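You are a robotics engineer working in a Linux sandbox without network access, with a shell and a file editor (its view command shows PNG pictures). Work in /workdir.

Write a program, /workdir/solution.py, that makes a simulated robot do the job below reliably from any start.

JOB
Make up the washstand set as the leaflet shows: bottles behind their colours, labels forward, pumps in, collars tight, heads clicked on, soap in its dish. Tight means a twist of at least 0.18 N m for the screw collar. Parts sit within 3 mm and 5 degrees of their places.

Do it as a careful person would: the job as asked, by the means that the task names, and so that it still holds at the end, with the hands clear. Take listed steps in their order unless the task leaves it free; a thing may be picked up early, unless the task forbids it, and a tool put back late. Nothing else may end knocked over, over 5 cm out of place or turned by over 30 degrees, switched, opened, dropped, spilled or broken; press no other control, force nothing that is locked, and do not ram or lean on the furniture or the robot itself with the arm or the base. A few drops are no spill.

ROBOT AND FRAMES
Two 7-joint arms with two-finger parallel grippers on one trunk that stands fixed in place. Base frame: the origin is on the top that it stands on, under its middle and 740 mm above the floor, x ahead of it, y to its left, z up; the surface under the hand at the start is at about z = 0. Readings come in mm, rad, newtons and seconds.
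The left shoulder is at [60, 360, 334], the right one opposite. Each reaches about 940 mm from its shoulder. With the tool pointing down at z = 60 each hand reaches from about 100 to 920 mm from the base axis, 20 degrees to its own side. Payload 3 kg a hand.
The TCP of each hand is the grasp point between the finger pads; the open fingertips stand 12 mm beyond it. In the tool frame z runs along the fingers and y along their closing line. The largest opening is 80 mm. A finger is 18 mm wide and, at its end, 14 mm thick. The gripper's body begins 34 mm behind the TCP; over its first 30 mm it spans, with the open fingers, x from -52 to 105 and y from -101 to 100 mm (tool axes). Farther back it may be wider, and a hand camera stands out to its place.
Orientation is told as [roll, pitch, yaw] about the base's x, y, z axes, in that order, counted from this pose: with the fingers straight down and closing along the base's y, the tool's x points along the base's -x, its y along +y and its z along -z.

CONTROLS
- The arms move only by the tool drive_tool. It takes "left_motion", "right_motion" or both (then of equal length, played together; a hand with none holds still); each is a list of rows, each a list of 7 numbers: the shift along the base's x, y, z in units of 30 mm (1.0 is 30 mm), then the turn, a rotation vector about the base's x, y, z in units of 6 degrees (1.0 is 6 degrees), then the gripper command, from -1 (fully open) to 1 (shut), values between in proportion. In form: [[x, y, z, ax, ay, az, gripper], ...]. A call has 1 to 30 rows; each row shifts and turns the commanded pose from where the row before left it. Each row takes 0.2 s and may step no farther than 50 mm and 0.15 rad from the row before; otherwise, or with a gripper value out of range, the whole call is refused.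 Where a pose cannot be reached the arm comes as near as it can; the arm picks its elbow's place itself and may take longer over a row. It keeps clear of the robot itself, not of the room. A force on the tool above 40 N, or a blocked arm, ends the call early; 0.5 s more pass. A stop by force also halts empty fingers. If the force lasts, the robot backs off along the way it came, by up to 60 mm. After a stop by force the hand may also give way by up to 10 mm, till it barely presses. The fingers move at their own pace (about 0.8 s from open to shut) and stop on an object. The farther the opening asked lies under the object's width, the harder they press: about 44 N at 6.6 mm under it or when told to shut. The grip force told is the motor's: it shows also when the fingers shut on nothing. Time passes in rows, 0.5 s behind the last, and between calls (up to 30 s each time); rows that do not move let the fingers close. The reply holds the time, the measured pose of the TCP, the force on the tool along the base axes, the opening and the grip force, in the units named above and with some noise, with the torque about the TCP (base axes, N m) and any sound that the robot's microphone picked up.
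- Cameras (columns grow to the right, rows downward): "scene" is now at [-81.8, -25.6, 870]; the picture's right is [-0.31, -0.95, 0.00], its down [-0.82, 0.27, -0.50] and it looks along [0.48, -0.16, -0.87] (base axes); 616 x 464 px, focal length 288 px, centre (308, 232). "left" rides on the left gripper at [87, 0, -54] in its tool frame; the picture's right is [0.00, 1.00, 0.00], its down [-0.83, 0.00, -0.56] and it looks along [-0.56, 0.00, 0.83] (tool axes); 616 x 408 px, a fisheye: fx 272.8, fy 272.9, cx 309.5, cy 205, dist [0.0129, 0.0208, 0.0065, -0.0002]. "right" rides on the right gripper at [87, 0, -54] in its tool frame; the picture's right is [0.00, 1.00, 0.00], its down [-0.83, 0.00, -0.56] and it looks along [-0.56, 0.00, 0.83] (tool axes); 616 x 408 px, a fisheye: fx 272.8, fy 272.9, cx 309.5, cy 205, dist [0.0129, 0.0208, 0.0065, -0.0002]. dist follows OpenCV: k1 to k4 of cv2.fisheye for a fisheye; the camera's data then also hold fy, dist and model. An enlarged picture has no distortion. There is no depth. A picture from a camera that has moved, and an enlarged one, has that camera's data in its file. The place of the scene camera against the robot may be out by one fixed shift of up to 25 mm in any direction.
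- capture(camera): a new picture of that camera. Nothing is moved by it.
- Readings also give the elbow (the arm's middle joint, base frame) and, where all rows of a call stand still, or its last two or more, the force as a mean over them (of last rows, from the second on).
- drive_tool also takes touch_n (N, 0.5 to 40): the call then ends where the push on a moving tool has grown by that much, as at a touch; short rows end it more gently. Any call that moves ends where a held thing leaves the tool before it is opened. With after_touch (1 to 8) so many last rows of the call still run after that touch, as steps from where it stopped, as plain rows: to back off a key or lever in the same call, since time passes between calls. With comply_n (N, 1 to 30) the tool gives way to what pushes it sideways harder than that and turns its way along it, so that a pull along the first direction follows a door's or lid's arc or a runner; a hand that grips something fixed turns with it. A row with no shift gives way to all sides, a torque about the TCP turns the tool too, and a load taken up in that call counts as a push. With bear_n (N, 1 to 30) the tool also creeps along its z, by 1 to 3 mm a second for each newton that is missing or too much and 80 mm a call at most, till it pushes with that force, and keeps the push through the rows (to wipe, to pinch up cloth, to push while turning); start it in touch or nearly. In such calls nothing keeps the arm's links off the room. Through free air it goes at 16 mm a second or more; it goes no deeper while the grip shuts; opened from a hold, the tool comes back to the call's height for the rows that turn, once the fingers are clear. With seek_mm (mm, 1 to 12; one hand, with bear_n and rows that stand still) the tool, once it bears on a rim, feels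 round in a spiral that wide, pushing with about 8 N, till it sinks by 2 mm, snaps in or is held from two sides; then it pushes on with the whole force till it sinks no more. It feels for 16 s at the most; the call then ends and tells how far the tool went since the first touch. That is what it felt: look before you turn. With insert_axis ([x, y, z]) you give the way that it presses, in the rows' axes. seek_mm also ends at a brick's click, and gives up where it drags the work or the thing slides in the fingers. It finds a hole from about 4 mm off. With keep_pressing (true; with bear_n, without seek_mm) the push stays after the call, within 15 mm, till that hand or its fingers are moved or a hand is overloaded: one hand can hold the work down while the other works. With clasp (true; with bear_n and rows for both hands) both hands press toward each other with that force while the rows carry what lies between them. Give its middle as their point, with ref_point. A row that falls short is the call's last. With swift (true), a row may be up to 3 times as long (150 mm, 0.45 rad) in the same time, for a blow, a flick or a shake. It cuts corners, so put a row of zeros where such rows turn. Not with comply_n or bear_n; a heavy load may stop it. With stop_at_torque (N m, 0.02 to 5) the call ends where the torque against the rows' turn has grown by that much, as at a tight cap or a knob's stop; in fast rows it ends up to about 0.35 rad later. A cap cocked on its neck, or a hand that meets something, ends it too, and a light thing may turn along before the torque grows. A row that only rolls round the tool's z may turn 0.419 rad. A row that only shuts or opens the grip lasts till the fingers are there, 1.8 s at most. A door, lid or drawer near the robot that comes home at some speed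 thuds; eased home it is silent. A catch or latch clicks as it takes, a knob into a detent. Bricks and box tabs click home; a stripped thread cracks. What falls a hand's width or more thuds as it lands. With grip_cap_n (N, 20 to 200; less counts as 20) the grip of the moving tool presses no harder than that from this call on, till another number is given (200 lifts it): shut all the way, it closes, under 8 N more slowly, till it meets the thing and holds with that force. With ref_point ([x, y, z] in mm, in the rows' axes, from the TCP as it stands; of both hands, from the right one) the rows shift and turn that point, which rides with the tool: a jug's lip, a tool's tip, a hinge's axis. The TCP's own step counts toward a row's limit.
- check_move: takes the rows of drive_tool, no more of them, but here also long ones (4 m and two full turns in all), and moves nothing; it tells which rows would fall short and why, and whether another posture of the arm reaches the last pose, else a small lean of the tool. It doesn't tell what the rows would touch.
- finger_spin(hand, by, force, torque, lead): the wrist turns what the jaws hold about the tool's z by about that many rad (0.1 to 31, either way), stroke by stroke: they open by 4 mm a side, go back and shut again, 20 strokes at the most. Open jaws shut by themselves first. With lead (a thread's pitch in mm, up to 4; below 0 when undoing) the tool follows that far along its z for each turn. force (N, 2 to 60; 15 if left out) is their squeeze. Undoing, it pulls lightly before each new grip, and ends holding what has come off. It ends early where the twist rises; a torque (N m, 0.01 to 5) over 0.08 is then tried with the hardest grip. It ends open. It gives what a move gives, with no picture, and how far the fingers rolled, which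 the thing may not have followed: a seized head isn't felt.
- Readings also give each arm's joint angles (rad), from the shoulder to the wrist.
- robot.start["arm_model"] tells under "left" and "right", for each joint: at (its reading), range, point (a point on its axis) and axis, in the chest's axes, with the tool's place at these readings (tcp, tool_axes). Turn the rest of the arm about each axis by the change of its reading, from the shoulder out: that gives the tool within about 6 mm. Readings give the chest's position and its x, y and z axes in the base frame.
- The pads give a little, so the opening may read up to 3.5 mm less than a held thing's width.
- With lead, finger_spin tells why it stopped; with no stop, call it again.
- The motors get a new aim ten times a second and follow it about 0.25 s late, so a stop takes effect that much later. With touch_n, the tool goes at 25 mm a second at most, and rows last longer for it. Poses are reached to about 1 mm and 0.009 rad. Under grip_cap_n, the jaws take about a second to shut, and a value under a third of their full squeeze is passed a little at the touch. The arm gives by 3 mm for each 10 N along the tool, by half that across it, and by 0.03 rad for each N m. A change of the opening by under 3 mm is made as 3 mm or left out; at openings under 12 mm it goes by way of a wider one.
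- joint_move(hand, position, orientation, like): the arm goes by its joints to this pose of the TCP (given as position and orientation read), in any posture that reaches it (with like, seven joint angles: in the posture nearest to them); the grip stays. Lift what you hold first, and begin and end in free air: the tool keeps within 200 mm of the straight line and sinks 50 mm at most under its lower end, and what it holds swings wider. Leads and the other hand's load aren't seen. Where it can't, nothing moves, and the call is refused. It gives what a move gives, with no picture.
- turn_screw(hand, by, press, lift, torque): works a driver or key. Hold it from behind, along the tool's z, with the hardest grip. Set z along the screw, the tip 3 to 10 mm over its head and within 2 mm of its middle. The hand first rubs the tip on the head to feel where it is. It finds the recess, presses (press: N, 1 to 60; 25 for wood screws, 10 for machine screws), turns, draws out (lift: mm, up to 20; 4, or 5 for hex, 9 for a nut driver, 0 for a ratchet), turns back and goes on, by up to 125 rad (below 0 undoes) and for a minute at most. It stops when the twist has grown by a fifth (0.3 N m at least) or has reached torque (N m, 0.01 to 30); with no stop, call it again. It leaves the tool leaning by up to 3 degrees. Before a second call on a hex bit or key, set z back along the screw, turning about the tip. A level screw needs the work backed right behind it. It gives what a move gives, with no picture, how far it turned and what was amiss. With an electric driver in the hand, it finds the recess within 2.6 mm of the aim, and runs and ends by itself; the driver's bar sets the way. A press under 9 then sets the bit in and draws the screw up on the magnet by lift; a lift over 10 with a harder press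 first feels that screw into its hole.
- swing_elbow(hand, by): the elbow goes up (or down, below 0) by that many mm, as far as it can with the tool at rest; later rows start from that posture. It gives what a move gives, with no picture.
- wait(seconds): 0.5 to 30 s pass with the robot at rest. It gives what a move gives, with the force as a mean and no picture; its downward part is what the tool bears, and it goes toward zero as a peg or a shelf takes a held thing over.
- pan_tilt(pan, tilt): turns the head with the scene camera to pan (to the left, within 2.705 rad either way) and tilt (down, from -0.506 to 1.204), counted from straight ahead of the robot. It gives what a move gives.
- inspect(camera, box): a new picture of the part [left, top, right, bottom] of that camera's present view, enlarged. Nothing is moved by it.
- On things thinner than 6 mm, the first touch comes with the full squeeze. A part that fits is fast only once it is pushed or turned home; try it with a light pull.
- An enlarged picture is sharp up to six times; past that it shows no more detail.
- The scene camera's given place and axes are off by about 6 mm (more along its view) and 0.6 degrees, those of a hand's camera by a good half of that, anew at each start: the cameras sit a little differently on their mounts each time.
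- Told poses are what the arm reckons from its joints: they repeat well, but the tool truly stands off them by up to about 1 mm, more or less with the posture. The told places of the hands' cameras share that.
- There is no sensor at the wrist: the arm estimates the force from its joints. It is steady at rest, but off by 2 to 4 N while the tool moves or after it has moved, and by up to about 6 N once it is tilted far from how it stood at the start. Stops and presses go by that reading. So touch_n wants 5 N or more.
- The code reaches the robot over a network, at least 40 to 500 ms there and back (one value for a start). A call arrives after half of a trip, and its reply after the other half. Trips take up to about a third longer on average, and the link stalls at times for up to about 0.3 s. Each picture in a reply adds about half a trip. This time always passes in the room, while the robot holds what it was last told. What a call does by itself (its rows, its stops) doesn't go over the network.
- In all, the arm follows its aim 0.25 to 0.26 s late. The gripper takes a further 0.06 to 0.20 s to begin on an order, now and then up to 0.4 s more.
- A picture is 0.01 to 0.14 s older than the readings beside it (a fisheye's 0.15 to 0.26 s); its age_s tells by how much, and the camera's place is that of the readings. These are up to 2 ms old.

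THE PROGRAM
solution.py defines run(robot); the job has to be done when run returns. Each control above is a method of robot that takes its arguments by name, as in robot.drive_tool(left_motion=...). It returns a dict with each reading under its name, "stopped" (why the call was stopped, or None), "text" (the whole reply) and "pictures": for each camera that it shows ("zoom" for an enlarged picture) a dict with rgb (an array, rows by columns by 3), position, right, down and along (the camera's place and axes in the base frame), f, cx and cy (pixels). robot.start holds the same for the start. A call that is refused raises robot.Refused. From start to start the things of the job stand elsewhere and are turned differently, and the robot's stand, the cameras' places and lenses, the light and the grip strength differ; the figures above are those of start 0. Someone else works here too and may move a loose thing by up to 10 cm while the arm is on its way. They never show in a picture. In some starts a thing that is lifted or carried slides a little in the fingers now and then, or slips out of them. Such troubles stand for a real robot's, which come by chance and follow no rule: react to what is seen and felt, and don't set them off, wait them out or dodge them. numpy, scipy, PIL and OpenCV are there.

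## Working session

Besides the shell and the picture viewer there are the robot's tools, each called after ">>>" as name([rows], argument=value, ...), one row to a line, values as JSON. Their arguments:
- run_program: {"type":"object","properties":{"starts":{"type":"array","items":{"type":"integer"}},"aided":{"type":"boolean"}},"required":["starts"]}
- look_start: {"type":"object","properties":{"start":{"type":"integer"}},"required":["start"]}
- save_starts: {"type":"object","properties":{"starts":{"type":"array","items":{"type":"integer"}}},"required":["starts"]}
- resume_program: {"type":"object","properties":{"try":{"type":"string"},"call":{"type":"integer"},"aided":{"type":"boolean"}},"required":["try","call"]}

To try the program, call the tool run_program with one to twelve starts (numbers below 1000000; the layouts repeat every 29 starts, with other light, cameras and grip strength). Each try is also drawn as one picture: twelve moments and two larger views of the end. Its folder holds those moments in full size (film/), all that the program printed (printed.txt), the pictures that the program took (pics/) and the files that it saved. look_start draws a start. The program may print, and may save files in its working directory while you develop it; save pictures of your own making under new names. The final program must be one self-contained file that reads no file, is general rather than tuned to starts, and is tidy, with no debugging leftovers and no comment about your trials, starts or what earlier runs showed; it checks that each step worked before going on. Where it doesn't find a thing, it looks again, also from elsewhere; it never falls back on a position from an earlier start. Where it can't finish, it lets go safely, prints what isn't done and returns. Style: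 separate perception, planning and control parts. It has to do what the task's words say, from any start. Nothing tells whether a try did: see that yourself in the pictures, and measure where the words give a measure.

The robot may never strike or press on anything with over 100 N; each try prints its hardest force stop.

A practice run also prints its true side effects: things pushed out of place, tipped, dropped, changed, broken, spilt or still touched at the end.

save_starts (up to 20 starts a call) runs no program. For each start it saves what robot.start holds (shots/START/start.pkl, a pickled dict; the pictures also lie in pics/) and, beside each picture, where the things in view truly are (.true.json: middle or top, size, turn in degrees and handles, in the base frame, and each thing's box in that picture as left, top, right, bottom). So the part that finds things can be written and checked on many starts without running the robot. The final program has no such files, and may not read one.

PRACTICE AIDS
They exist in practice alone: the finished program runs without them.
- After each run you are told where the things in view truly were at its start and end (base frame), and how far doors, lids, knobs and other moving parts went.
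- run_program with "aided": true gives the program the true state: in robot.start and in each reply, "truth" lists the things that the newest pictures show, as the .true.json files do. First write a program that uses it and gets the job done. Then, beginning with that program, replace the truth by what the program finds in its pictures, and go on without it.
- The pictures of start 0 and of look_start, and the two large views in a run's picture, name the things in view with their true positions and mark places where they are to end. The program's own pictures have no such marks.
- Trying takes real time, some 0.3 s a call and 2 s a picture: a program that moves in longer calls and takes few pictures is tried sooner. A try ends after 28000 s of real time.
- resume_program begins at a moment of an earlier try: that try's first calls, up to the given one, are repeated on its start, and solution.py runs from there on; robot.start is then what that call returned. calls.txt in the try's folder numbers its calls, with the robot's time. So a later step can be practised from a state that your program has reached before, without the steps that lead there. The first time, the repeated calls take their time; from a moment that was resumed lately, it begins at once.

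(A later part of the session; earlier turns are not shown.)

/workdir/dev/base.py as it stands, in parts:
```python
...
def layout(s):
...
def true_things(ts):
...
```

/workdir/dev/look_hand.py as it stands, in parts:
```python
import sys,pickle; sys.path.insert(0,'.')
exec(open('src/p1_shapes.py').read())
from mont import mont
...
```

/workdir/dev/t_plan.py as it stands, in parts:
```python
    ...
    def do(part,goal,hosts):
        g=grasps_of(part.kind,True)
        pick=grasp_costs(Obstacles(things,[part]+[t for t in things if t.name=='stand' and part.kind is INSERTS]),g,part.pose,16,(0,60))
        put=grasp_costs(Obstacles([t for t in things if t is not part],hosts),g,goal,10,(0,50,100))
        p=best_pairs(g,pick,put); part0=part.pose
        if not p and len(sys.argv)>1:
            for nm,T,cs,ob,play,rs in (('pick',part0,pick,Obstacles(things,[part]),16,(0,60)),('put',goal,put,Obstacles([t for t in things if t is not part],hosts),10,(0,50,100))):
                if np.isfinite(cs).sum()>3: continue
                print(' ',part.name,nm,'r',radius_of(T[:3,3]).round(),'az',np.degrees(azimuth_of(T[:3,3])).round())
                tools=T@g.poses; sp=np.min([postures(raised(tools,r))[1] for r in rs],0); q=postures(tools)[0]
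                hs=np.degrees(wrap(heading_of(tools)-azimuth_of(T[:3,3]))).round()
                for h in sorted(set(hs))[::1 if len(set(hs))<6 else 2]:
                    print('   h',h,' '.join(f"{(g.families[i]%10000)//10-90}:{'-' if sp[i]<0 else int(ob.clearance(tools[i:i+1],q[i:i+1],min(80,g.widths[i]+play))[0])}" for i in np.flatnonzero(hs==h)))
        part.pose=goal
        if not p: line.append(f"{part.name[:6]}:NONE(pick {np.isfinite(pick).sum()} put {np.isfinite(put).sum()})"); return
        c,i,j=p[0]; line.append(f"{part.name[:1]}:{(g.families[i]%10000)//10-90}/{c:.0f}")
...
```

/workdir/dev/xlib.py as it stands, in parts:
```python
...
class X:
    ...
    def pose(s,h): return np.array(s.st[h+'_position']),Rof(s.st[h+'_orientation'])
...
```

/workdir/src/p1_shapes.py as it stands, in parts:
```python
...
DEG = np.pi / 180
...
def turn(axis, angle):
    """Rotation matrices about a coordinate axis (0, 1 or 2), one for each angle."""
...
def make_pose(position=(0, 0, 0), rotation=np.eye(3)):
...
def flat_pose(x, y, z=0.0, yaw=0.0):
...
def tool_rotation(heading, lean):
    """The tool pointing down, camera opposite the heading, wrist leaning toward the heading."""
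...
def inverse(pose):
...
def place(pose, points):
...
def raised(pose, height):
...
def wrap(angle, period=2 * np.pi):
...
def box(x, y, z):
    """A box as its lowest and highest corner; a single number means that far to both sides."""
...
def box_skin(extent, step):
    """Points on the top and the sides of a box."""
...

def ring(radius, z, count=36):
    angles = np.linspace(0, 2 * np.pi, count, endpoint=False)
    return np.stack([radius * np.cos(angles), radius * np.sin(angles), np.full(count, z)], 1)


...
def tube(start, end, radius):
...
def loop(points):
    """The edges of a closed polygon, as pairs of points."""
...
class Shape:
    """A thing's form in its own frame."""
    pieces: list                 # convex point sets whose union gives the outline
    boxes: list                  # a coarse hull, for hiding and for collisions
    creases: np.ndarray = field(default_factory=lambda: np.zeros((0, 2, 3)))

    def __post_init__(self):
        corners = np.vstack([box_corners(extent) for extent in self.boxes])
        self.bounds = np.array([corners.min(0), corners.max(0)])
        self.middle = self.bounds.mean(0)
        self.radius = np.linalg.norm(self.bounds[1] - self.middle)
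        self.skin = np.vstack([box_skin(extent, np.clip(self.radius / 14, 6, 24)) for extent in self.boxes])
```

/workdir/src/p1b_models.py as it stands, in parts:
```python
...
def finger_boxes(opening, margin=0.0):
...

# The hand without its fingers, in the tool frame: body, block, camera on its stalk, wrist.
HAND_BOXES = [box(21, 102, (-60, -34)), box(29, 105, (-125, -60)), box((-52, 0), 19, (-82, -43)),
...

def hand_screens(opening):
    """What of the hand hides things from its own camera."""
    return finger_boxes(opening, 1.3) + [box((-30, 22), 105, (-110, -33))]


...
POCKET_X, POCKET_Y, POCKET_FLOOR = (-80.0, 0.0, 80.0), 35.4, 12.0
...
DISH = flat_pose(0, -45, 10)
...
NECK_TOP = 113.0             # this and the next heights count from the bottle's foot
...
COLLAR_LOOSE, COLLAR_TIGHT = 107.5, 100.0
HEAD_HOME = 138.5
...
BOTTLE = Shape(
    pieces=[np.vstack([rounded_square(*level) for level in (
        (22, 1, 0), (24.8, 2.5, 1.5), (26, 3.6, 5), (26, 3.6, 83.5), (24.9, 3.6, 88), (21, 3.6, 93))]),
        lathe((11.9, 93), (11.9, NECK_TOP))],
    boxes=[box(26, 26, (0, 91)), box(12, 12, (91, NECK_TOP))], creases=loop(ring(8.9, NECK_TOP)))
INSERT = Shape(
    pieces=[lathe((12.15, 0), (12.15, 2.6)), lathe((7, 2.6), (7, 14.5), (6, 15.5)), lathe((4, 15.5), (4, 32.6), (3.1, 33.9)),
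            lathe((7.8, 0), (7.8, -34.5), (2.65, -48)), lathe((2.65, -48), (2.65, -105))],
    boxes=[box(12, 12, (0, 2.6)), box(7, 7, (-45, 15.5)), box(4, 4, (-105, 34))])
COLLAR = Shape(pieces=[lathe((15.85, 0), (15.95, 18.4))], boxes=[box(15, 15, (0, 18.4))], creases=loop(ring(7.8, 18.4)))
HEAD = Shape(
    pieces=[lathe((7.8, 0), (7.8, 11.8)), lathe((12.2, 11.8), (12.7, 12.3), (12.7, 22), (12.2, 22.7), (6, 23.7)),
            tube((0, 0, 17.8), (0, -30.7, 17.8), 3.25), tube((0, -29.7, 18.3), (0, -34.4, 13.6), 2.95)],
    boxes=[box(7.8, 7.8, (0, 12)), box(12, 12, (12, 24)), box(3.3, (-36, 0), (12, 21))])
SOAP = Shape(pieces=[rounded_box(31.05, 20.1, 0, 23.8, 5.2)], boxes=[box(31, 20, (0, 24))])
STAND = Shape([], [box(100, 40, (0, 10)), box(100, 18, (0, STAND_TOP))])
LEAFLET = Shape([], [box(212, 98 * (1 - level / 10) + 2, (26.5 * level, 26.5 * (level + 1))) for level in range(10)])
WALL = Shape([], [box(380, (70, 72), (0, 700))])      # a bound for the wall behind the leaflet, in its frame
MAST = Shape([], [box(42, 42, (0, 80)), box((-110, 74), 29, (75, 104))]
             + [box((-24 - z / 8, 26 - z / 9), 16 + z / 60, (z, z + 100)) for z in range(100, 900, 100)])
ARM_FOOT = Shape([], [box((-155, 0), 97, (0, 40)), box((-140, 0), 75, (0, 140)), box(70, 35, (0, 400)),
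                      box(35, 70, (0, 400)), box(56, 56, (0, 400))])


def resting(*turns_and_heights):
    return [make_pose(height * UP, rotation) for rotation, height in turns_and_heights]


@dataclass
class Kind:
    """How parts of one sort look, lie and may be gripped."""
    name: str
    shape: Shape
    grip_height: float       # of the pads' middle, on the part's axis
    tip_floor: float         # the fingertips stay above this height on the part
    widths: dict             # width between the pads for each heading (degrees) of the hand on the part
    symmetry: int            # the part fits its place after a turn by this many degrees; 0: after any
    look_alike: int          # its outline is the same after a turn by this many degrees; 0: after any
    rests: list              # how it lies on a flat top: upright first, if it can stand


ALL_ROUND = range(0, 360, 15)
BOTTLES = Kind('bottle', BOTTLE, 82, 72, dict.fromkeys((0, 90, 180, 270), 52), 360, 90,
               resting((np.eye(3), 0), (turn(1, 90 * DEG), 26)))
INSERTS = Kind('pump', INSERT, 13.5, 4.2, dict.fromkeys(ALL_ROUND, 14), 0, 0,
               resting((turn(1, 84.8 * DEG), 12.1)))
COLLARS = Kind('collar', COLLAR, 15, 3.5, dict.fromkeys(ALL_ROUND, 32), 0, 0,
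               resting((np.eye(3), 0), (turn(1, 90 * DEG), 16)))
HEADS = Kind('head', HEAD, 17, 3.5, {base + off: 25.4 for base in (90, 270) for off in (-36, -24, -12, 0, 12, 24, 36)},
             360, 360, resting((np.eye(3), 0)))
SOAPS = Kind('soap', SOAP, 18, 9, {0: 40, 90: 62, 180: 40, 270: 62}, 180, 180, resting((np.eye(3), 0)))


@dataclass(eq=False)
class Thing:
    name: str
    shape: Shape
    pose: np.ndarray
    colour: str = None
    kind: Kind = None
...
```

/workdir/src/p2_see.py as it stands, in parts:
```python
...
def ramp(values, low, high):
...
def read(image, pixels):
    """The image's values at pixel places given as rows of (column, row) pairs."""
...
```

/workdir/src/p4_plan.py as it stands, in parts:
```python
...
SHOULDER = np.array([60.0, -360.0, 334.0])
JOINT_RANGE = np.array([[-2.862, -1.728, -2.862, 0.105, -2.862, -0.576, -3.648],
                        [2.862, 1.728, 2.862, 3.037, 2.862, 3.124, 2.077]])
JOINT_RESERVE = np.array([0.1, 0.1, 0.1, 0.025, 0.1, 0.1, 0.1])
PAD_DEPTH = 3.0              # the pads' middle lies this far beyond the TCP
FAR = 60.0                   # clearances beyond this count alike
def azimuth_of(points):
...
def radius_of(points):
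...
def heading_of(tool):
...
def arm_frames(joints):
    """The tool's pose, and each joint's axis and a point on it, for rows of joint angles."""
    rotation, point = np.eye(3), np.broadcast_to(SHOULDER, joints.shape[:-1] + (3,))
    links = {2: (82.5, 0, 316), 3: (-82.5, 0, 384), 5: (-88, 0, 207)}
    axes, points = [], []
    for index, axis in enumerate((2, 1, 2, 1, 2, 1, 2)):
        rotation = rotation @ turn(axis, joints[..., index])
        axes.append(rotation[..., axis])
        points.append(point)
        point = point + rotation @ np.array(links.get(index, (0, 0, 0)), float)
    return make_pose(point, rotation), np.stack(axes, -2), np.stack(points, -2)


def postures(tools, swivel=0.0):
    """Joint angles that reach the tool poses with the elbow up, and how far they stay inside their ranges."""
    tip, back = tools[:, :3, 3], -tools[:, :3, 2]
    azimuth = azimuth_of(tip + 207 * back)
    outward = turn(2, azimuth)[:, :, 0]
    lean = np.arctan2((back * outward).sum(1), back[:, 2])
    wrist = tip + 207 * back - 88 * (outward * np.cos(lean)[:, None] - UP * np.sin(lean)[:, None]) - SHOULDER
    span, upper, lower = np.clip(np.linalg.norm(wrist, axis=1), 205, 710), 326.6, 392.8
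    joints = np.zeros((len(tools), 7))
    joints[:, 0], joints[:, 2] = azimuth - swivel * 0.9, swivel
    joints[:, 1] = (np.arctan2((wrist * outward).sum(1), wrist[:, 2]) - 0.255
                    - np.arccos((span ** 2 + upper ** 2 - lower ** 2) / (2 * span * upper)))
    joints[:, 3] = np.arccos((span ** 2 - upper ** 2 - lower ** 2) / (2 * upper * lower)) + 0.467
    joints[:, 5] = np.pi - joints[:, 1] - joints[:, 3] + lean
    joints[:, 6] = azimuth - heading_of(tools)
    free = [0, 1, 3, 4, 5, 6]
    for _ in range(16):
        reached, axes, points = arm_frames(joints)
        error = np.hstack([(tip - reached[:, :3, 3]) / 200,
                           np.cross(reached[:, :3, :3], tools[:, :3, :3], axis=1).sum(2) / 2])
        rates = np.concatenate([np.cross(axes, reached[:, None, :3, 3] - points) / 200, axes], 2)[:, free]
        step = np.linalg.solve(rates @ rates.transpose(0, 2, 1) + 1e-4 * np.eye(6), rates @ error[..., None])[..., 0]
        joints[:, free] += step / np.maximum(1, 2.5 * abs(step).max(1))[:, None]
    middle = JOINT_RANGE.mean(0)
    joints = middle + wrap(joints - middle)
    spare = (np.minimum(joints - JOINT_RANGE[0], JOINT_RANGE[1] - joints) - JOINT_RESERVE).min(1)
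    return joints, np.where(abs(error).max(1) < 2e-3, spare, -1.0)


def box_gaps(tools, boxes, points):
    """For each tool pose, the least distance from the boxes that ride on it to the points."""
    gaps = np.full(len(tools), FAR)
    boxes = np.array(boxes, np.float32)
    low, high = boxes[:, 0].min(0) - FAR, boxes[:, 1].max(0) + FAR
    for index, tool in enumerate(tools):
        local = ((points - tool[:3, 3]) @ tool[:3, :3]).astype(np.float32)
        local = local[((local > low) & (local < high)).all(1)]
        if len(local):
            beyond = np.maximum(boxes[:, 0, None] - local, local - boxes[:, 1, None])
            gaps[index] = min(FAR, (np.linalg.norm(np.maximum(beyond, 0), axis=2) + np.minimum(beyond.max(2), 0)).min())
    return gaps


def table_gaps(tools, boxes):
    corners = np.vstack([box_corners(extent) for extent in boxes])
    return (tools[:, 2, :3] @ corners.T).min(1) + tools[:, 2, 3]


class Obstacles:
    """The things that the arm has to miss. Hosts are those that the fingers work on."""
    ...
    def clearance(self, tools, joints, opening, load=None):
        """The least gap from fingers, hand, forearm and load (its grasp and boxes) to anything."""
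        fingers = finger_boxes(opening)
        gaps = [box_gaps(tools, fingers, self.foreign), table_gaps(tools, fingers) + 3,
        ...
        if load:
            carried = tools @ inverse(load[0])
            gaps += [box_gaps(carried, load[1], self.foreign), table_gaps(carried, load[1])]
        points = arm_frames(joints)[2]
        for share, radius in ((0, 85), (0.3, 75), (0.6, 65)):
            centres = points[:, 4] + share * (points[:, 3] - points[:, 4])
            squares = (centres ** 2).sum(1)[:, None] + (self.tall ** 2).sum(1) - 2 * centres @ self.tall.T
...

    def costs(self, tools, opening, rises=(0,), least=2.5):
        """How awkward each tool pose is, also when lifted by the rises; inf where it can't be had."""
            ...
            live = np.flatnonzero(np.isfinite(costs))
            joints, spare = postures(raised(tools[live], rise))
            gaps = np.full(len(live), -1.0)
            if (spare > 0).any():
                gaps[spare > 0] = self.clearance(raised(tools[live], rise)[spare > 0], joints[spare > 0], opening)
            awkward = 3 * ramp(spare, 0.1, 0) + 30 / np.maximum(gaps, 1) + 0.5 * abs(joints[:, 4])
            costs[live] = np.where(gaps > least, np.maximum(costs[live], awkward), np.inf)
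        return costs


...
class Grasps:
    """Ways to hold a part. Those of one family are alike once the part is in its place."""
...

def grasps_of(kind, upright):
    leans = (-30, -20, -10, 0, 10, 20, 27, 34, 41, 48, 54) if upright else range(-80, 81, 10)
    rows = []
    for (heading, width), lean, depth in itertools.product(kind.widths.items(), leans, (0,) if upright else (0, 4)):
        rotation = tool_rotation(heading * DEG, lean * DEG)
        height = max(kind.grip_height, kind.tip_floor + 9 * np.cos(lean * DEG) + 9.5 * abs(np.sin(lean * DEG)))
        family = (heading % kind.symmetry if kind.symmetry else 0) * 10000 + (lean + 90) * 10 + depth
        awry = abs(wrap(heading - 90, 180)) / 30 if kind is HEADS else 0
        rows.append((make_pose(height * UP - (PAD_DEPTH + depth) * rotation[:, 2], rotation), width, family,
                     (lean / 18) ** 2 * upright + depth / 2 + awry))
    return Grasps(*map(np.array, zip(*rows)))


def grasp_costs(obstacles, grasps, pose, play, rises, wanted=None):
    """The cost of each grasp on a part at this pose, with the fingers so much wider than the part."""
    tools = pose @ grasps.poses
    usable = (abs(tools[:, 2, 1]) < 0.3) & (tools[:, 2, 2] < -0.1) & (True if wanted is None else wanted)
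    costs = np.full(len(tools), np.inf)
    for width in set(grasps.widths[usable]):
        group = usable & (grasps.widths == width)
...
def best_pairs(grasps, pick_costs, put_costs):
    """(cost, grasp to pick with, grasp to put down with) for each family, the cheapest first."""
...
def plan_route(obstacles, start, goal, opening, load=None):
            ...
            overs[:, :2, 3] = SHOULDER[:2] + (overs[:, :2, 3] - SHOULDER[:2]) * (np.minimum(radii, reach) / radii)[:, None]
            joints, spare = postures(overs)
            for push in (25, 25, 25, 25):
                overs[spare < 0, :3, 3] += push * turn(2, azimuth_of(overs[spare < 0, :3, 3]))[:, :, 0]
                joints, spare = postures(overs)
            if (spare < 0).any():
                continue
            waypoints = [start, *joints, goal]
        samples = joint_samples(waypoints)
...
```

```bash
cd /workdir; python3 - <<'E'
s=open('src/p4_plan.py').read()
a=s.index('def postures'); b=s.index('def box_gaps')
s=s[:a]+'''def postures(tools):
    """For each tool pose the easiest joint angles that reach it, and how strained they are (inf: none do).

    The last joint is tried all over its range; the other six then follow in closed form.
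    """
    tip, middle = tools[:, :3, 3], JOINT_RANGE.mean(0)
    q7 = (azimuth_of(tip) - heading_of(tools))[:, None] + np.tile(np.arange(-180, 180, 6) * DEG, 2)
    branch = np.repeat((1, -1), q7.shape[1] // 2)
    hand = tools[:, None, :3, :3] @ turn(2, -q7)
    span = tip[:, None] - hand @ (-88, 0, 207) - SHOULDER
    upper, lower = np.hypot(82.5, 316), np.hypot(82.5, 384)
    with np.errstate(invalid='ignore'):
        q4 = (np.arccos(((span ** 2).sum(2) - upper ** 2 - lower ** 2) / (2 * upper * lower))
              + np.arctan2(82.5, 316) + np.arctan2(82.5, 384))
        in_forearm = turn(1, -q4) @ (82.5, 0, 316) + (-82.5, 0, 384)
        x, y, z = np.einsum('nkij,nki->jnk', hand, span)
        q6 = branch * np.arccos(in_forearm[..., 2] / np.hypot(x, z)) - np.arctan2(x, z)
        q5 = np.arctan2(0, in_forearm[..., 0]) - np.arctan2(y, x * np.cos(q6) + z * np.sin(q6))
        arm = hand @ turn(1, -q6) @ turn(2, -q5) @ turn(1, -q4)
        side = np.where(arm[..., 2, 0] > 0, -1, 1)
        q1 = np.arctan2(side * arm[..., 1, 2], side * arm[..., 0, 2])
        q2 = side * np.arccos(np.clip(arm[..., 2, 2], -1, 1))
        q3 = np.arctan2(side * arm[..., 2, 1], -side * arm[..., 2, 0])
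        joints = middle + wrap(np.stack([q1, q2, q3, q4, q5, q6, q7], -1) - middle)
        spare = np.minimum(joints - JOINT_RANGE[0], JOINT_RANGE[1] - joints) / JOINT_RESERVE
        strain = (2 * ramp(spare, 4, 1).sum(2) + 0.4 * q3 ** 2 + joints[..., 4] ** 2
                  + 20 * ramp((arm @ (82.5, 0, 316))[..., 2], 200, 0))
        strain[~(spare > 1).all(2)] = np.inf
    rows, best = np.arange(len(tools)), strain.argmin(1)
    return joints[rows, best], strain[rows, best]


'''+s[b:]
s=s.replace("JOINT_RESERVE = np.array([0.1, 0.1, 0.1, 0.025, 0.1, 0.1, 0.1])","JOINT_RESERVE = np.array([0.1, 0.1, 0.1, 0.02, 0.1, 0.08, 0.08])")
s=s.replace('''            joints, spare = postures(raised(tools[live], rise))
            gaps = np.full(len(live), -1.0)
            if (spare > 0).any():
                gaps[spare > 0] = self.clearance(raised(tools[live], rise)[spare > 0], joints[spare > 0], opening)
            awkward = 3 * ramp(spare, 0.1, 0) + 30 / np.maximum(gaps, 1) + 0.5 * abs(joints[:, 4])
            costs[live] = np.where(gaps > least, np.maximum(costs[live], awkward), np.inf)
''','''            lifted = raised(tools[live], rise)
            joints, strain = postures(lifted)
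            gaps, reached = np.zeros(len(live)), np.isfinite(strain)
            gaps[reached] = self.clearance(lifted[reached], joints[reached], opening)
            costs[live] = np.where(gaps > least, np.maximum(costs[live], strain + 30 / np.maximum(gaps, 1)), np.inf)
''')
s=s.replace('''            joints, spare = postures(overs)
            for push in (25, 25, 25, 25):
                overs[spare < 0, :3, 3] += push * turn(2, azimuth_of(overs[spare < 0, :3, 3]))[:, :, 0]
                joints, spare = postures(overs)
            if (spare < 0).any():
                continue
''','''            for _ in range(5):
                joints, strain = postures(overs)
                overs[:, :3, 3] += 25 * (strain > 3)[:, None] * turn(2, azimuth_of(overs[:, :3, 3]))[:, :, 0]
            if np.isinf(strain).any():
                continue
''')
s=s.replace('''    """The tool's pose, and each joint's axis and a point on it, for rows of joint angles."""
    rotation, point = np.eye(3), np.broadcast_to(SHOULDER, joints.shape[:-1] + (3,))
    links = {2: (82.5, 0, 316), 3: (-82.5, 0, 384), 5: (-88, 0, 207)}
    axes, points = [], []
    for index, axis in enumerate((2, 1, 2, 1, 2, 1, 2)):
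        rotation = rotation @ turn(axis, joints[..., index])
        axes.append(rotation[..., axis])
        points.append(point)
        point = point + rotation @ np.array(links.get(index, (0, 0, 0)), float)
    return make_pose(point, rotation), np.stack(axes, -2), np.stack(points, -2)
''','''    """The tool's pose, the elbow and the wrist for rows of joint angles."""
    q1, q2, q3, q4, q5, q6, q7 = joints.T
    upper_arm = turn(2, q1) @ turn(1, q2) @ turn(2, q3)
    forearm = upper_arm @ turn(1, q4)
    hand = forearm @ turn(2, q5) @ turn(1, q6)
    elbow = SHOULDER + upper_arm @ (82.5, 0, 316)
    wrist = elbow + forearm @ (-82.5, 0, 384)
    return make_pose(wrist + hand @ (-88, 0, 207), hand @ turn(2, q7)), elbow, wrist
''')
s=s.replace("points = arm_frames(joints)[2]\n","_, elbow, wrist = arm_frames(joints)\n").replace("centres = points[:, 4] + share * (points[:, 3] - points[:, 4])","centres = wrist + share * (elbow - wrist)")
open('src/p4_plan.py','w').write(s)
s=open('dev/t_plan.py').read()
s=s.replace("sp=np.min([postures(raised(tools,r))[1] for r in rs],0)","sp=np.where(np.isinf(np.max([postures(raised(tools,r))[1] for r in rs],0)),-1,1)")
open('dev/t_plan.py','w').write(s)
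E
python3 - <<'E'
import os; os.chdir('/workdir')
exec(open('dev/base.py').read())
rng=np.random.default_rng(0)
T=np.array([make_pose((60+r*np.cos(a),-360+r*np.sin(a),z),tool_rotation(h,l)) for r,a,z,h,l in zip(rng.uniform(200,700,500),rng.uniform(-1,1.5,500),rng.uniform(20,300,500),rng.uniform(-3,3,500),rng.uniform(-.5,.8,500))])
t=time.time(); q,s=postures(T); print(time.time()-t,np.isfinite(s).mean(),abs(arm_frames(q[np.isfinite(s)])[0]-T[np.isfinite(s)]).max())
for r in (230,250,270,290,320,400):
    for z in (20,130): 
        q,s=postures(make_pose((60+r,-360,z),tool_rotation(.5,0))[None]); print(r,z,q[0],s)
E
python3 dev/t_plan.py $(seq 0 19) > tmp/o.txt; grep -v '^ ' tmp/o.txt
```

```text
0.05605578422546387 0.96 1.3642420526593924e-12
230 20 [ 1.14  0.37 -0.68  2.91  1.85  0.24 -1.86] [3.6]
230 130 [ 1.59 -0.23 -1.42  2.75  2.64 -0.48 -3.01] [10.78]
250 20 [ 0.48  0.37 -0.73  2.96 -1.17 -0.27  0.44] [1.93]
250 130 [-1.32  0.2   1.46  2.67  2.71 -0.48 -3.12] [11.74]
270 20 [ 0.21  0.3  -0.44  2.96 -0.96 -0.15  0.23] [1.02]
270 130 [-0.98 -1.08  1.42  3.01  1.35  1.11 -1.34] [8.48]
290 20 [-0.05  0.28  0.2   2.96  0.56 -0.1  -0.92] [0.39]
290 130 [-0.96 -0.7   1.29  2.98  1.12  0.76 -1.23] [2.57]
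320 20 [-0.    0.28  0.    2.91  0.   -0.05 -0.5 ] [0.]
320 130 [-0.61 -0.28  0.74  2.96  0.46  0.43 -0.81] [0.51]
400 20 [-0.    0.36  0.    2.67  0.    0.11 -0.5 ] [0.]
400 130 [ 0.   -0.02 -0.    2.73  0.    0.43 -0.5 ] [0.]
0 y:10/8 g:0/7 p:0/7 p:10/3 p:0/3 p:0/3 c:10/7 c:0/6 c:0/6 h:20/6 h:0/5 h:0/3 soap:NONE(pick 20 put 0) 12.3s
1 y:-10/8 g:0/6 p:27/10 p:10/3 p:0/3 p:0/3 c:10/7 c:0/6 c:0/6 h:10/5 h:0/4 h:0/3 s:-30/21 11.5s
2 p:20/7 g:0/8 y:0/6 p:20/4 p:0/3 p:0/3 c:10/8 c:0/6 c:0/6 h:20/7 h:0/5 h:0/3 s:-20/13 13.0s
3 p:-30/9 g:-10/12 y:0/7 p:27/5 p:-20/4 p:-10/3 c:27/9 c:20/8 c:0/6 h:10/28 h:10/5 h:0/3 soap:NONE(pick 3 put 5) 11.9s
4 p:20/8 g:0/6 y:0/6 p:0/2 p:0/3 p:0/3 c:0/6 c:0/6 c:0/6 h:0/3 h:10/5 h:0/3 s:-30/15 13.1s
5 p:10/8 g:10/17 y:10/8 p:-10/3 p:-10/3 p:0/3 c:-10/7 c:10/7 c:0/6 head:NONE(pick 0 put 99) h:10/13 h:0/3 s:-20/14 12.7s
6 y:0/6 g:-20/8 p:0/9 p:0/2 p:0/3 p:0/3 c:0/7 c:0/6 c:0/6 h:0/4 h:0/5 h:0/3 s:-10/12 12.7s
7 p:20/8 g:10/16 y:0/6 p:20/4 p:0/3 p:0/3 c:10/8 c:0/6 c:0/6 h:10/6 h:0/5 h:0/3 s:-20/11 13.0s
8 p:-20/8 g:-10/11 y:0/6 p:-10/3 p:-10/3 p:0/3 c:-10/7 c:0/6 c:0/6 h:10/5 h:0/3 h:0/4 s:-20/15 12.1s
9 y:0/6 g:0/9 p:10/11 p:0/2 p:0/3 p:0/3 c:0/6 c:0/6 c:0/6 h:0/4 h:0/5 h:0/3 soap:NONE(pick 18 put 2) 12.6s
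10 g:-10/8 p:0/8 y:0/7 p:0/2 p:0/3 p:0/3 c:10/8 c:0/6 c:0/6 h:0/5 h:0/3 h:0/3 soap:NONE(pick 14 put 0) 14.3s
11 p:0/6 g:-10/13 y:0/6 p:10/3 p:0/3 p:0/3 c:0/6 c:0/6 c:0/6 h:0/4 h:0/5 h:0/3 s:-10/16 14.2s
12 y:-30/9 g:20/8 p:0/7 p:27/5 p:-20/4 p:10/3 c:48/14 c:34/10 c:10/8 h:27/7 h:10/6 h:0/3 s:-20/15 11.8s
13 y:-20/9 g:20/8 p:0/8 p:20/4 p:10/3 p:10/3 c:-10/13 c:34/11 c:0/7 h:10/8 h:-10/4 h:0/3 soap:NONE(pick 9 put 0) 14.3s
14 y:10/8 g:-10/12 p:0/6 p:10/3 p:0/3 p:0/3 c:10/7 c:0/6 c:0/7 h:-10/4 h:34/17 h:0/3 s:-20/11 14.0s
15 y:34/9 g:34/10 p:0/6 p:27/6 p:-10/4 p:0/3 c:41/12 c:27/10 c:0/6 h:27/14 h:10/8 h:0/3 s:-20/21 11.2s
16 p:0/6 g:20/8 y:0/7 p:0/2 p:0/3 p:0/3 c:0/6 c:0/6 c:0/6 h:0/4 h:0/3 h:0/4 s:-20/12 11.8s
17 p:0/6 g:0/7 y:0/7 p:0/2 p:0/3 p:0/3 c:-10/11 c:34/11 c:10/7 h:0/6 h:10/5 h:0/3 s:-10/16 12.3s
18 p:0/6 g:10/16 y:0/7 p:0/2 p:0/3 p:0/3 c:0/6 c:0/6 c:0/6 h:0/4 h:0/5 h:0/3 s:-20/17 13.1s
19 y:20/8 g:0/9 p:0/6 p:10/3 p:0/3 p:0/3 c:10/7 c:0/6 c:0/6 h:10/9 h:0/3 h:0/3 s:-20/11 12.7s
```

```bash
cd /workdir; grep -B22 -E '^(0|3|5|9|10|13) ' tmp/o.txt | cut -c1-150 | grep -v '^[0-9]' | head -60; cat > dev/t_soap.py <<'E'
exec(open('dev/base.py').read())
for s in map(int,sys.argv[1:]):
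    things=true_things(layout(s)); C=[t for t in things if t.name=='caddy'][0]
    things=[t for t in things if t.kind is None]
    for x in POCKET_X:
        B=C.pose@flat_pose(x,POCKET_Y,12); things+=[Thing('bottle',BOTTLE,B),Thing('collar',COLLAR,raised(B,100)),Thing('head',HEAD,raised(B,HEAD_HOME))]
    g=grasps_of(SOAPS,True); tools=raised(C.pose@DISH,2.5)@g.poses; print(s)
    for i,T in enumerate(tools):
        if g.widths[i]<60: continue
        lean=(g.families[i]%10000)//10-90; h=np.degrees(wrap(heading_of(g.poses[i]))).round()
        if not((h==90 and lean<0) or (h==-90 and lean>30)): continue
        q,st=postures(T[None]); row={}
        for t in things:
            P=place(t.pose,t.shape.skin); d=min(box_gaps(T[None],finger_boxes(72)+HAND_BOXES,P)[0],60); row[t.name]=min(row.get(t.name,99),round(d))
        print('  ',h,lean,st.round(1),{k:v for k,v in row.items() if v<12},Obstacles(things).clearance(T[None],q,72).round())
E
python3 dev/t_soap.py 0 3 9 10 13
```

```text
  soap put r 410.0 az 8.0
   h -138.0 -30:-20 -20:-18 -10:-27 0:-29 10:-27 20:-32 27:-41 34:-38 41:-27 48:-27 54:-28
   h -48.0 -30:-39 -20:-39 -10:-29 0:-18 10:-14 20:-14 27:-10 34:-17 41:-18 48:-19 54:-19
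   h 42.0 -30:-30 -20:-37 -10:-30 0:-29 10:-27 20:-13 27:-13 34:-22 41:-27 48:-27 54:-28
   h 132.0 -30:-16 -20:0 -10:-2 0:-18 10:-29 20:-39 27:-38 34:-25 41:-28 48:-28 54:-28
  soap pick r 474.0 az 45.0
   h -168.0 -30:-24 -20:-9 -10:-6 0:-7 10:-14 20:-53 27:11 34:12 41:-6 48:-33 54:-
   h -78.0 -30:-7 -20:-9 -10:-10 0:-11 10:-13 20:-16 27:-17 34:-22 41:-22 48:-21 54:-28
   h 12.0 -30:-5 -20:-46 -10:-12 0:12 10:11 20:-1 27:-16 34:-40 41:-42 48:-40 54:-61
   h 102.0 -30:-17 -20:-16 -10:-13 0:-11 10:-10 20:-9 27:-8 34:-6 41:-7 48:-7 54:-8
  head pick r 505.0 az -2.0
   h -84.0 -30:-28 -20:-27 -10:-27 0:-24 10:-17 20:-8 27:-7 34:-2 41:-1 48:0 54:-4
   h -60.0 -30:-23 -20:-27 -10:-28 0:-28 10:-27 20:-26 27:-25 34:-22 41:-18 48:-17 54:-14
   h -36.0 -30:-66 -20:-38 -10:-17 0:-26 10:-27 20:-28 27:-27 34:-26 41:-26 48:-26 54:-28
   h -12.0 -30:-11 -20:-47 -10:-13 0:-9 10:-27 20:-26 27:-27 34:-27 41:-27 48:-27 54:-28
   h 108.0 -30:-13 -20:-20 -10:-25 0:-28 10:-27 20:-27 27:-27 34:-27 41:-23 48:-19 54:-14
   h 132.0 -30:-27 -20:-25 -10:-27 0:-28 10:-28 20:-31 27:-45 34:-54 41:-8 48:-5 54:-10
   h 156.0 -30:-25 -20:-27 -10:-28 0:-20 10:-10 20:-44 27:-61 34:5 41:-12 48:-23 54:-29
  soap put r 428.0 az 22.0
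   h -157.0 -30:-20 -20:-18 -10:-27 0:-29 10:-27 20:-18 27:-18 34:-24 41:-27 48:-27 54:-28
   h -67.0 -30:-41 -20:-34 -10:-24 0:-15 10:-14 20:-14 27:-6 34:-1 41:-4 48:-10 54:-19
   h 23.0 -30:-17 -20:-20 -10:-27 0:-29 10:-27 20:-13 27:-13 34:-22 41:-27 48:-27 54:-37
   h 113.0 -30:5 -20:4 -10:-2 0:-15 10:-24 20:-34 27:-40 34:-42 41:-28 48:-28 54:-28
  soap put r 439.0 az 26.0
   h -178.0 -30:-7 -20:-2 -10:-3 0:-18 10:-27 20:-25 27:-28 34:-29 41:-34 48:- 54:-
   h -88.0 -30:-35 -20:-22 -10:-27 0:-29 10:-27 20:-18 27:-24 34:-29 41:-30 48:-29 54:-28
   h 2.0 -30:-28 -20:-25 -10:-27 0:-18 10:-14 20:-14 27:-6 34:-6 41:-28 48:-40 54:-43
   h 92.0 -30:-23 -20:-13 -10:-27 0:-29 10:-27 20:-17 27:-27 34:-32 41:-33 48:-32 54:-28
  soap put r 358.0 az 17.0
   h -106.0 -30:-31 -20:-23 -10:-27 0:-29 10:-27 20:-27 27:-32 34:-38 41:-34 48:-29 54:-28
   h -16.0 -30:-40 -20:-36 -10:-27 0:-17 10:-14 20:-14 27:-6 34:-28 41:-39 48:-40 54:-48
   h 74.0 -30:-36 -20:-27 -10:-27 0:-29 10:-27 20:-13 27:-13 34:-22 41:-27 48:-32 54:-28
   h 164.0 -30:-14 -20:-6 -10:-6 0:-17 10:-27 20:-25 27:-25 34:-25 41:-28 48:-28 54:-28
0
   90.0 -30 [0.1] {'caddy': 5, 'stand': -16} [-16.]
   90.0 -20 [0.1] {'caddy': 5, 'stand': 0} [0.]
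   90.0 -10 [0.] {'caddy': 3, 'stand': 10, 'bottle': 11} [-3.]
   -90.0 34 [0.1] {'caddy': 5, 'stand': -17, 'bottle': 11, 'collar': 5, 'head': -1} [-17.]
   -90.0 41 [0.1] {'caddy': 4, 'stand': -18, 'head': 7} [-18.]
   -90.0 48 [0.1] {'caddy': 3, 'stand': -19} [-19.]
   -90.0 54 [0.1] {'caddy': 3, 'stand': -19} [-19.]
3
   90.0 -30 [0.2] {'caddy': 5} [5.]
   90.0 -20 [0.2] {'caddy': 5} [5.]
   90.0 -10 [0.2] {'caddy': 3, 'bottle': 11} [-3.]
   -90.0 34 [0.1] {'caddy': 5, 'bottle': 11, 'collar': 5, 'head': -1} [-1.]
   -90.0 41 [0.1] {'caddy': 4, 'head': 7} [4.]
   -90.0 48 [0.1] {'caddy': 3} [3.]
   -90.0 54 [0.1] {'caddy': 3} [3.]
9
   90.0 -30 [0.2] {'caddy': 5, 'stand': 9} [5.]
   90.0 -20 [0.1] {'caddy': 5, 'stand': 10} [5.]
   90.0 -10 [0.1] {'caddy': 3, 'bottle': 11} [-3.]
   -90.0 34 [0.2] {'caddy': 5, 'bottle': 11, 'collar': 5, 'head': -1} [-1.]
   -90.0 41 [0.2] {'caddy': 4, 'stand': -4, 'head': 7} [-4.]
   -90.0 48 [0.3] {'caddy': 3, 'stand': -11} [-11.]
   -90.0 54 [0.3] {'caddy': 3, 'stand': -19} [-19.]
10
   90.0 -30 [0.] {'caddy': 5, 'leaflet': -8} [-8.]
   90.0 -20 [0.] {'caddy': 5, 'leaflet': -2} [-2.]
   90.0 -10 [0.] {'caddy': 3, 'leaflet': 7, 'bottle': 11} [-3.]
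   -90.0 34 [0.] {'caddy': 5, 'leaflet': -7, 'bottle': 11, 'collar': 5, 'head': -1} [-7.]
   -90.0 41 [0.] {'caddy': 4, 'leaflet': -28, 'head': 7} [-28.]
   -90.0 48 [1.] {'caddy': 3, 'leaflet': -41} [-41.]
   -90.0 54 [2.9] {'caddy': 3, 'leaflet': -44, 'wall': 10} [-44.]
13
   90.0 -30 [0.] {'caddy': 5, 'leaflet': -15} [-15.]
   90.0 -20 [0.] {'caddy': 5, 'leaflet': -6} [-6.]
   90.0 -10 [0.] {'caddy': 3, 'leaflet': -6, 'bottle': 11} [-6.]
   -90.0 34 [0.] {'caddy': 5, 'leaflet': -28, 'bottle': 11, 'collar': 5, 'head': -1} [-28.]
   -90.0 41 [0.] {'caddy': 4, 'leaflet': -39, 'head': 7} [-39.]
   -90.0 48 [0.] {'caddy': 3, 'leaflet': -40, 'wall': -1} [-40.]
   -90.0 54 [0.] {'caddy': 3, 'leaflet': -43, 'wall': -11} [-49.]
```

```bash
cd /workdir; python3 - <<'E'
s=open('src/p1_shapes.py').read()
s=s.replace("""    creases: np.ndarray = field(default_factory=lambda: np.zeros((0, 2, 3)))
""","""    creases: np.ndarray = field(default_factory=lambda: np.zeros((0, 2, 3)))
    skin: np.ndarray = None      # points for collisions; those on the boxes if left out
""")
s=s.replace("""        self.skin = np.vstack([box_skin""","""        if self.skin is None:
            self.skin = np.vstack([box_skin""")
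s=s.replace("""def ring(radius""","""def sheet(corner, across, along, step):
    \"\"\"Points on the parallelogram that two edges span from a corner.\"\"\"
    a, b = (np.linspace(0, 1, 2 + int(np.linalg.norm(edge) / size)) for edge, size in zip((across, along), step))
    return (corner + a[:, None, None] * across + b[:, None] * along).reshape(-1, 3)


def ring(radius""")
open('src/p1_shapes.py','w').write(s)

s=open('src/p1b_models.py').read()
a=s.index('# The hand without'); b=s.index('def hand_screens')
s=s[:a]+'''# The hand without its fingers, in the tool frame: body, block, camera on its stalk, cable and knob.
HAND_BOXES = [box(21, 102, (-60, -34)), box(24, 104, (-112, -60)), box((-52, 0), 19, (-82, -43)),
              box((0, 80), 6, (-98, -64)), box((76, 100), 14, (-82, -46)), box((76, 109), 14, (-72, -57)),
              box(8, (0, 104), (-126, -112)), box(26, (-91, 0), (-158, -112))]
WRIST_DRUMS = [box(33, 1, (-108, -85)), box(45, 1, (-300, -108))]      # round about the tool's axis


'''+s[b:]
a=s.index('LEAFLET = '); b=s.index('WALL = ')
s=s[:a]+'''LEAFLET = Shape(
    pieces=[], boxes=[box(208, 95 * (1 - level / 8), (33 * level - 33, 33 * level - 1)) for level in range(1, 8)],
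    creases=loop([(-210, -96.5, 0), (210, -96.5, 0), (210, 0, 265), (-210, 0, 265)]),
    skin=np.vstack([sheet((-210, -97, 0), (420, 0, 0), (0, 96, 265), (16, 7)),
                    sheet((-210, 97, 0), (420, 0, 0), (0, -96, 265), (40, 20))]))
'''+s[b:]
a=s.index('ARM_FOOT = '); b=s.index('def resting')
s=s[:a]+'''ARM_FOOT = Shape([], [box((-155, 0), 97, (0, 40)), box((-140, 0), 75, (0, 140)), box(72, 72, (0, 400))])
ARM_FOOT.skin = np.vstack([box_skin(extent, 18) for extent in ARM_FOOT.boxes[:2]]
                          + [ring(73 if z < 150 else 64, z, 28) for z in range(0, 400, 15)])


'''+s[b:]
a=s.index('@dataclass\nclass Kind'); b=s.index('@dataclass(eq=False)')
s=s[:a]+'''@dataclass
class Kind:
    """How parts of one sort look, lie and may be gripped."""
    name: str
    shape: Shape
    grip_height: float       # of the pads' middle on the part
    tip_floor: float         # the fingertips stay above this height on the part
    grips: list              # the hand's heading on the part (degrees), width, y of the pads' middle, cost
    leans: tuple             # of the hand on the upright part, in degrees
    symmetry: int            # the part fits its place after a turn by this many degrees; 0: after any
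    look_alike: int          # its outline is the same after a turn by this many degrees; 0: after any
    rests: list              # how it lies on a flat top: upright first, if it can stand


ALL_ROUND = range(0, 360, 15)
LEANS = (-30, -20, -10, 0, 10, 20, 27, 34, 41, 48, 54)
BOTTLES = Kind('bottle', BOTTLE, 82, 72, [(heading, 52, 0, 0) for heading in (0, 90, 180, 270)], LEANS, 360, 90,
               resting((np.eye(3), 0), (turn(1, 90 * DEG), 26)))
INSERTS = Kind('pump', INSERT, 13.5, 4.2, [(heading, 14, 0, 0) for heading in ALL_ROUND], LEANS[:-1], 0, 0,
               resting((turn(1, 84.8 * DEG), 12.1)))
COLLARS = Kind('collar', COLLAR, 15, 3.5, [(heading, 32, 0, 0) for heading in ALL_ROUND], LEANS, 0, 0,
               resting((np.eye(3), 0), (turn(1, 90 * DEG), 16)))
HEADS = Kind('head', HEAD, 17, 3.5,
             [(side + off, 25.4, 0, (off / 25) ** 2) for side in (90, 270) for off in range(-36, 37, 12)]
             + [(side, 49, -11.7, 8) for side in (0, 180)], LEANS, 360, 360, resting((np.eye(3), 0)))
SOAPS = Kind('soap', SOAP, 18, 9,
             [(side, 62, y, abs(y) / 4) for side in (90, 270) for y in (-8, -4, 0, 4, 8)]
             + [(side, 40, 0, 0) for side in (0, 180)], (-25, -15, -6, -3) + LEANS, 180, 180, resting((np.eye(3), 0)))


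'''+s[b:]
open('src/p1b_models.py','w').write(s)

s=open('src/p4_plan.py').read()
s=s.replace('''    """The tool's pose, the elbow and the wrist for rows of joint angles."""''','''    """The tool's pose, the elbow, the wrist and the wrist's bending axis for rows of joint angles."""''')
s=s.replace("hand @ turn(2, q7)), elbow, wrist","hand @ turn(2, q7)), elbow, wrist, hand[..., 1]")
a=s.index('def box_gaps'); b=s.index('def table_gaps')
s=s[:a]+'''def box_gaps(tools, boxes, points, as_drums=False):
    """For each tool pose, the least distance from the boxes that ride on it to the points."""
    gaps = np.full(len(tools), FAR)
    boxes = np.array(boxes, np.float32)
    low, high = boxes[:, 0].min(0) - FAR, boxes[:, 1].max(0) + FAR
    for index, tool in enumerate(tools):
        local = ((points - tool[:3, 3]) @ tool[:3, :3]).astype(np.float32)
        if as_drums:
            local[:, 0], local[:, 1] = np.hypot(local[:, 0], local[:, 1]), 0
        local = local[((local > low) & (local < high)).all(1)]
        if len(local):
            beyond = np.maximum(boxes[:, 0, None] - local, local - boxes[:, 1, None])
            distances = np.linalg.norm(np.maximum(beyond, 0), axis=2) + np.minimum(beyond.max(2), 0)
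            gaps[index] = min(FAR, distances.min())
    return gaps


'''+s[b:]
a=s.index('        fingers = finger_boxes(opening)'); b=s.index('    def costs')
s=s[:a]+'''        if not len(tools):
            return np.zeros(0)
        low, high = tools[:, :3, 3].min(0), tools[:, :3, 3].max(0)

        def near(points, reach):
            return points[np.linalg.norm(points - np.clip(points, low, high), axis=1) < reach + FAR]
        fingers = finger_boxes(opening)
        gaps = [box_gaps(tools, fingers, near(self.foreign, 80)), table_gaps(tools, fingers) + 3,
                box_gaps(tools, HAND_BOXES, near(self.all, 180)), table_gaps(tools, HAND_BOXES),
                box_gaps(tools, WRIST_DRUMS, near(self.tall, 300), as_drums=True)]
        if load:
            carried = tools @ inverse(load[0])
            gaps += [box_gaps(carried, load[1], near(self.foreign, 140)), table_gaps(carried, load[1])]
        _, elbow, wrist, axis = arm_frames(joints)
        tall = near(self.tall, 480)
        for (share, aside, radius), side in itertools.product(((0, 42, 58), (0.3, 55, 66), (0.6, 20, 66)), (-1, 1)):
            centres = wrist + share * (elbow - wrist) + side * aside * axis
            squares = (centres ** 2).sum(1)[:, None] + (tall ** 2).sum(1) - 2 * centres @ tall.T
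            gaps += [np.sqrt(squares.min(1, initial=1e6)) - radius, centres[:, 2] - radius]
        return np.min(gaps, 0)

'''+s[b:]
a=s.index('def grasps_of'); b=s.index('def grasp_costs')
s=s[:a]+'''def grasps_of(kind, upright):
    """The grasps on a standing part, or else the wider choice for one that has to be stood up."""
    leans, depths = (kind.leans, (0,)) if upright else (range(-80, 81, 10), (0, 4))
    spout = np.vstack([tube((0, -y, 17.8), (0, -y - 1, 17.8), 3.3) for y in range(13, 36, 3)])
    rows, families = [], {}
    for (heading, width, y, cost), lean, depth in itertools.product(kind.grips, leans, depths):
        rotation = tool_rotation(heading * DEG, lean * DEG)
        height = max(kind.grip_height, kind.tip_floor + 9 * np.cos(lean * DEG) + 9.5 * abs(np.sin(lean * DEG)))
        pose = make_pose((0, y, height) - (PAD_DEPTH + depth) * rotation[:, 2], rotation)
        if kind is HEADS and y == 0 and box_gaps(pose[None], finger_boxes(width), spout)[0] < 1:
            continue
        mirrored = kind.symmetry == 180 and heading >= 180
        family = (heading % kind.symmetry if kind.symmetry else 0, -y if mirrored else y, lean, depth)
        rows.append((pose, width, families.setdefault(family, len(families)),
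                     cost + (lean / 18) ** 2 * upright + depth / 2))
    return Grasps(*map(np.array, zip(*rows)))


'''+s[b:]
open('src/p4_plan.py','w').write(s)
E
cat > dev/t_plan.py <<'E'
exec(open('dev/base.py').read())
def lean_of(T): return np.degrees(np.arctan2(T[2,0],-T[2,2])).round()
for s in map(int,sys.argv[1:]) if sys.argv[1:] else range(20):
    t0=time.time(); things=true_things(layout(s)); C=[t for t in things if t.name=='caddy'][0]; line=[]
    stacks=[[] for _ in range(3)]
    def do(part,goal,hosts):
        g=grasps_of(part.kind,True); o1=Obstacles(things,[part]+[t for t in things if t.name=='stand' and part.kind is INSERTS]); o2=Obstacles([t for t in things if t is not part],hosts)
        pick=grasp_costs(o1,g,part.pose,16,(0,60)); put=grasp_costs(o2,g,goal,10,(0,50,100),np.isin(g.families,g.families[np.isfinite(pick)]))
        p=best_pairs(g,pick,put); p0=part.pose; part.pose=goal
        if not p: line.append(f"{part.name[:6]}:NONE(pick {np.isfinite(pick).sum()} put {np.isfinite(grasp_costs(o2,g,goal,10,(0,50,100))).sum()})"); return
        c,i,j=p[0]; A=(p0@g.poses[i])[None]; B=(goal@g.poses[j])[None]; qa,sa=postures(A); qb,sb=postures(B)
        ex=f"[s{sa[0]:.0f},{sb[0]:.0f} g{o1.clearance(A,qa,min(80,g.widths[i]+16))[0]:.0f},{o2.clearance(B,qb,g.widths[i]+10)[0]:.0f}]" if c>11 else ''
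        line.append(f"{part.name[:1]}:{lean_of(g.poses[i]):.0f}/{c:.0f}{ex}")
    order=sorted(range(3),key=lambda k:radius_of(place(C.pose,(POCKET_X[k],POCKET_Y,0))))
    for k in order:
        b=[t for t in things if t.colour==('yellow','green','purple')[k]][0]; do(b,C.pose@flat_pose(POCKET_X[k],POCKET_Y,12),[]); stacks[k].append(b)
    for kind,z in ((INSERTS,NECK_TOP),(COLLARS,COLLAR_LOOSE),(HEADS,HEAD_HOME)):
        for k,p in zip(order,[t for t in things if t.kind is kind]):
            do(p,raised(stacks[k][0].pose,z),stacks[k]); stacks[k].append(p)
    do([t for t in things if t.kind is SOAPS][0],raised(C.pose@DISH,2.5),[])
    print(s,' '.join(line),f'{time.time()-t0:.1f}s',flush=True)
E
export OMP_NUM_THREADS=1 OPENBLAS_NUM_THREADS=1; python3 dev/t_plan.py $(seq 0 9) > tmp/o1.txt & python3 dev/t_plan.py $(seq 10 19) > tmp/o2.txt; wait; cat tmp/o1.txt tmp/o2.txt
```

```text
0 y:10/8 g:0/7 p:0/7 p:10/3 p:0/3 p:0/3 c:10/7 c:0/6 c:0/6 h:-10/8 h:0/5 h:0/3 s:-20/16[s6,0 g12,5] 6.2s
1 y:-10/8 g:0/6 p:27/10 p:10/3 p:0/3 p:0/3 c:10/7 c:0/6 c:0/6 h:10/6 h:0/4 h:0/3 s:-25/13[s1,0 g7,5] 5.7s
2 p:20/7 g:0/8 y:0/6 p:20/4 p:0/3 p:0/3 c:10/8 c:0/6 c:0/6 h:10/8 h:0/5 h:0/3 s:-20/13[s1,1 g12,5] 6.5s
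3 p:-30/9 g:-10/12[s0,3 g4,34] y:0/7 p:27/5 p:-20/4 p:-10/3 c:27/9 c:20/8 c:0/6 h:20/8 h:10/5 h:0/3 s:-6/12[s0,0 g12,4] 5.8s
4 p:20/8 g:0/6 y:0/6 p:0/2 p:0/3 p:0/3 c:0/6 c:0/6 c:0/6 h:0/3 h:10/5 h:0/3 s:-25/13[s1,1 g12,5] 6.5s
5 p:10/8 g:10/17[s5,2 g4,11] y:10/8 p:-10/3 p:-10/3 p:0/3 c:10/7 c:10/7 c:0/6 h:-10/16[s0,1 g6,43] h:10/11 h:0/3 s:-6/13[s1,0 g12,4] 6.6s
6 y:0/6 g:-20/8 p:0/9 p:0/2 p:0/3 p:0/3 c:0/7 c:0/6 c:0/6 h:0/4 h:0/5 h:0/3 s:-15/12[s0,1 g12,4] 7.1s
7 p:20/8 g:-30/13[s4,0 g6,42] y:0/6 p:20/4 p:0/3 p:0/3 c:10/8 c:0/6 c:0/6 h:-20/7 h:0/5 h:0/3 s:-25/11 7.3s
8 p:-10/7 g:-10/11 y:0/6 p:-10/3 p:-10/3 p:0/3 c:-10/7 c:0/6 c:0/6 h:10/5 h:0/3 h:0/4 s:-25/13[s1,0 g10,5] 7.5s
9 y:0/6 g:0/9 p:0/10 p:0/2 p:0/3 p:0/3 c:0/6 c:0/6 c:0/6 h:0/4 h:0/5 h:0/3 s:-20/14[s1,0 g6,5] 6.9s
10 g:-10/8 p:0/8 y:0/7 p:0/2 p:0/3 p:0/3 c:10/8 c:0/6 c:0/6 h:0/5 h:0/3 h:0/3 s:-6/16[s5,0 g12,4] 5.9s
11 p:0/6 g:-10/12[s5,0 g5,34] y:0/6 p:10/3 p:0/3 p:0/3 c:0/6 c:0/6 c:0/6 h:0/4 h:0/5 h:0/3 s:-15/15[s1,0 g6,4] 5.9s
12 y:-30/9 g:20/8 p:0/7 p:27/5 p:-20/4 p:0/3 c:48/14[s1,0 g6,18] c:-30/10 c:10/8 h:27/7 h:20/6 h:0/3 s:-20/15[s4,0 g9,5] 5.4s
13 y:-20/9 g:20/8 p:0/7 p:20/4 p:10/3 p:10/3 c:-10/13[s5,2 g7,12] c:34/11[s1,0 g6,16] c:0/7 h:20/6 h:-10/4 h:0/3 soap:NONE(pick 67 put 0) 6.9s
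14 y:10/8 g:-10/12[s4,0 g5,34] p:0/6 p:10/3 p:0/3 p:0/3 c:10/7 c:0/6 c:0/7 h:-10/4 h:34/17[s0,0 g3,24] h:0/3 s:-25/11 6.2s
15 y:34/9 g:34/10 p:0/6 p:27/6 p:-10/4 p:0/3 c:41/12[s0,0 g6,17] c:-30/10 c:0/6 h:27/14[s6,2 g8,37] h:10/8 h:0/3 s:-20/21[s6,2 g12,5] 5.9s
16 p:0/6 g:20/8 y:0/7 p:0/2 p:0/3 p:0/3 c:0/6 c:0/6 c:0/6 h:0/4 h:0/3 h:0/4 s:-20/11 6.7s
17 p:0/6 g:0/7 y:0/7 p:0/2 p:0/3 p:0/3 c:-10/11 c:34/11 c:10/7 h:0/6 h:10/5 h:0/3 s:-6/14[s2,0 g12,4] 6.6s
18 p:0/6 g:41/14[s2,0 g8,41] y:0/7 p:0/2 p:0/3 p:0/3 c:0/6 c:0/6 c:0/6 h:0/4 h:0/5 h:0/3 s:-6/16[s0,3 g11,4] 7.1s
19 y:20/8 g:0/9 p:0/6 p:-10/3 p:0/3 p:0/3 c:10/7 c:0/6 c:0/6 h:10/10 h:0/3 h:0/3 s:-20/11 6.2s
```

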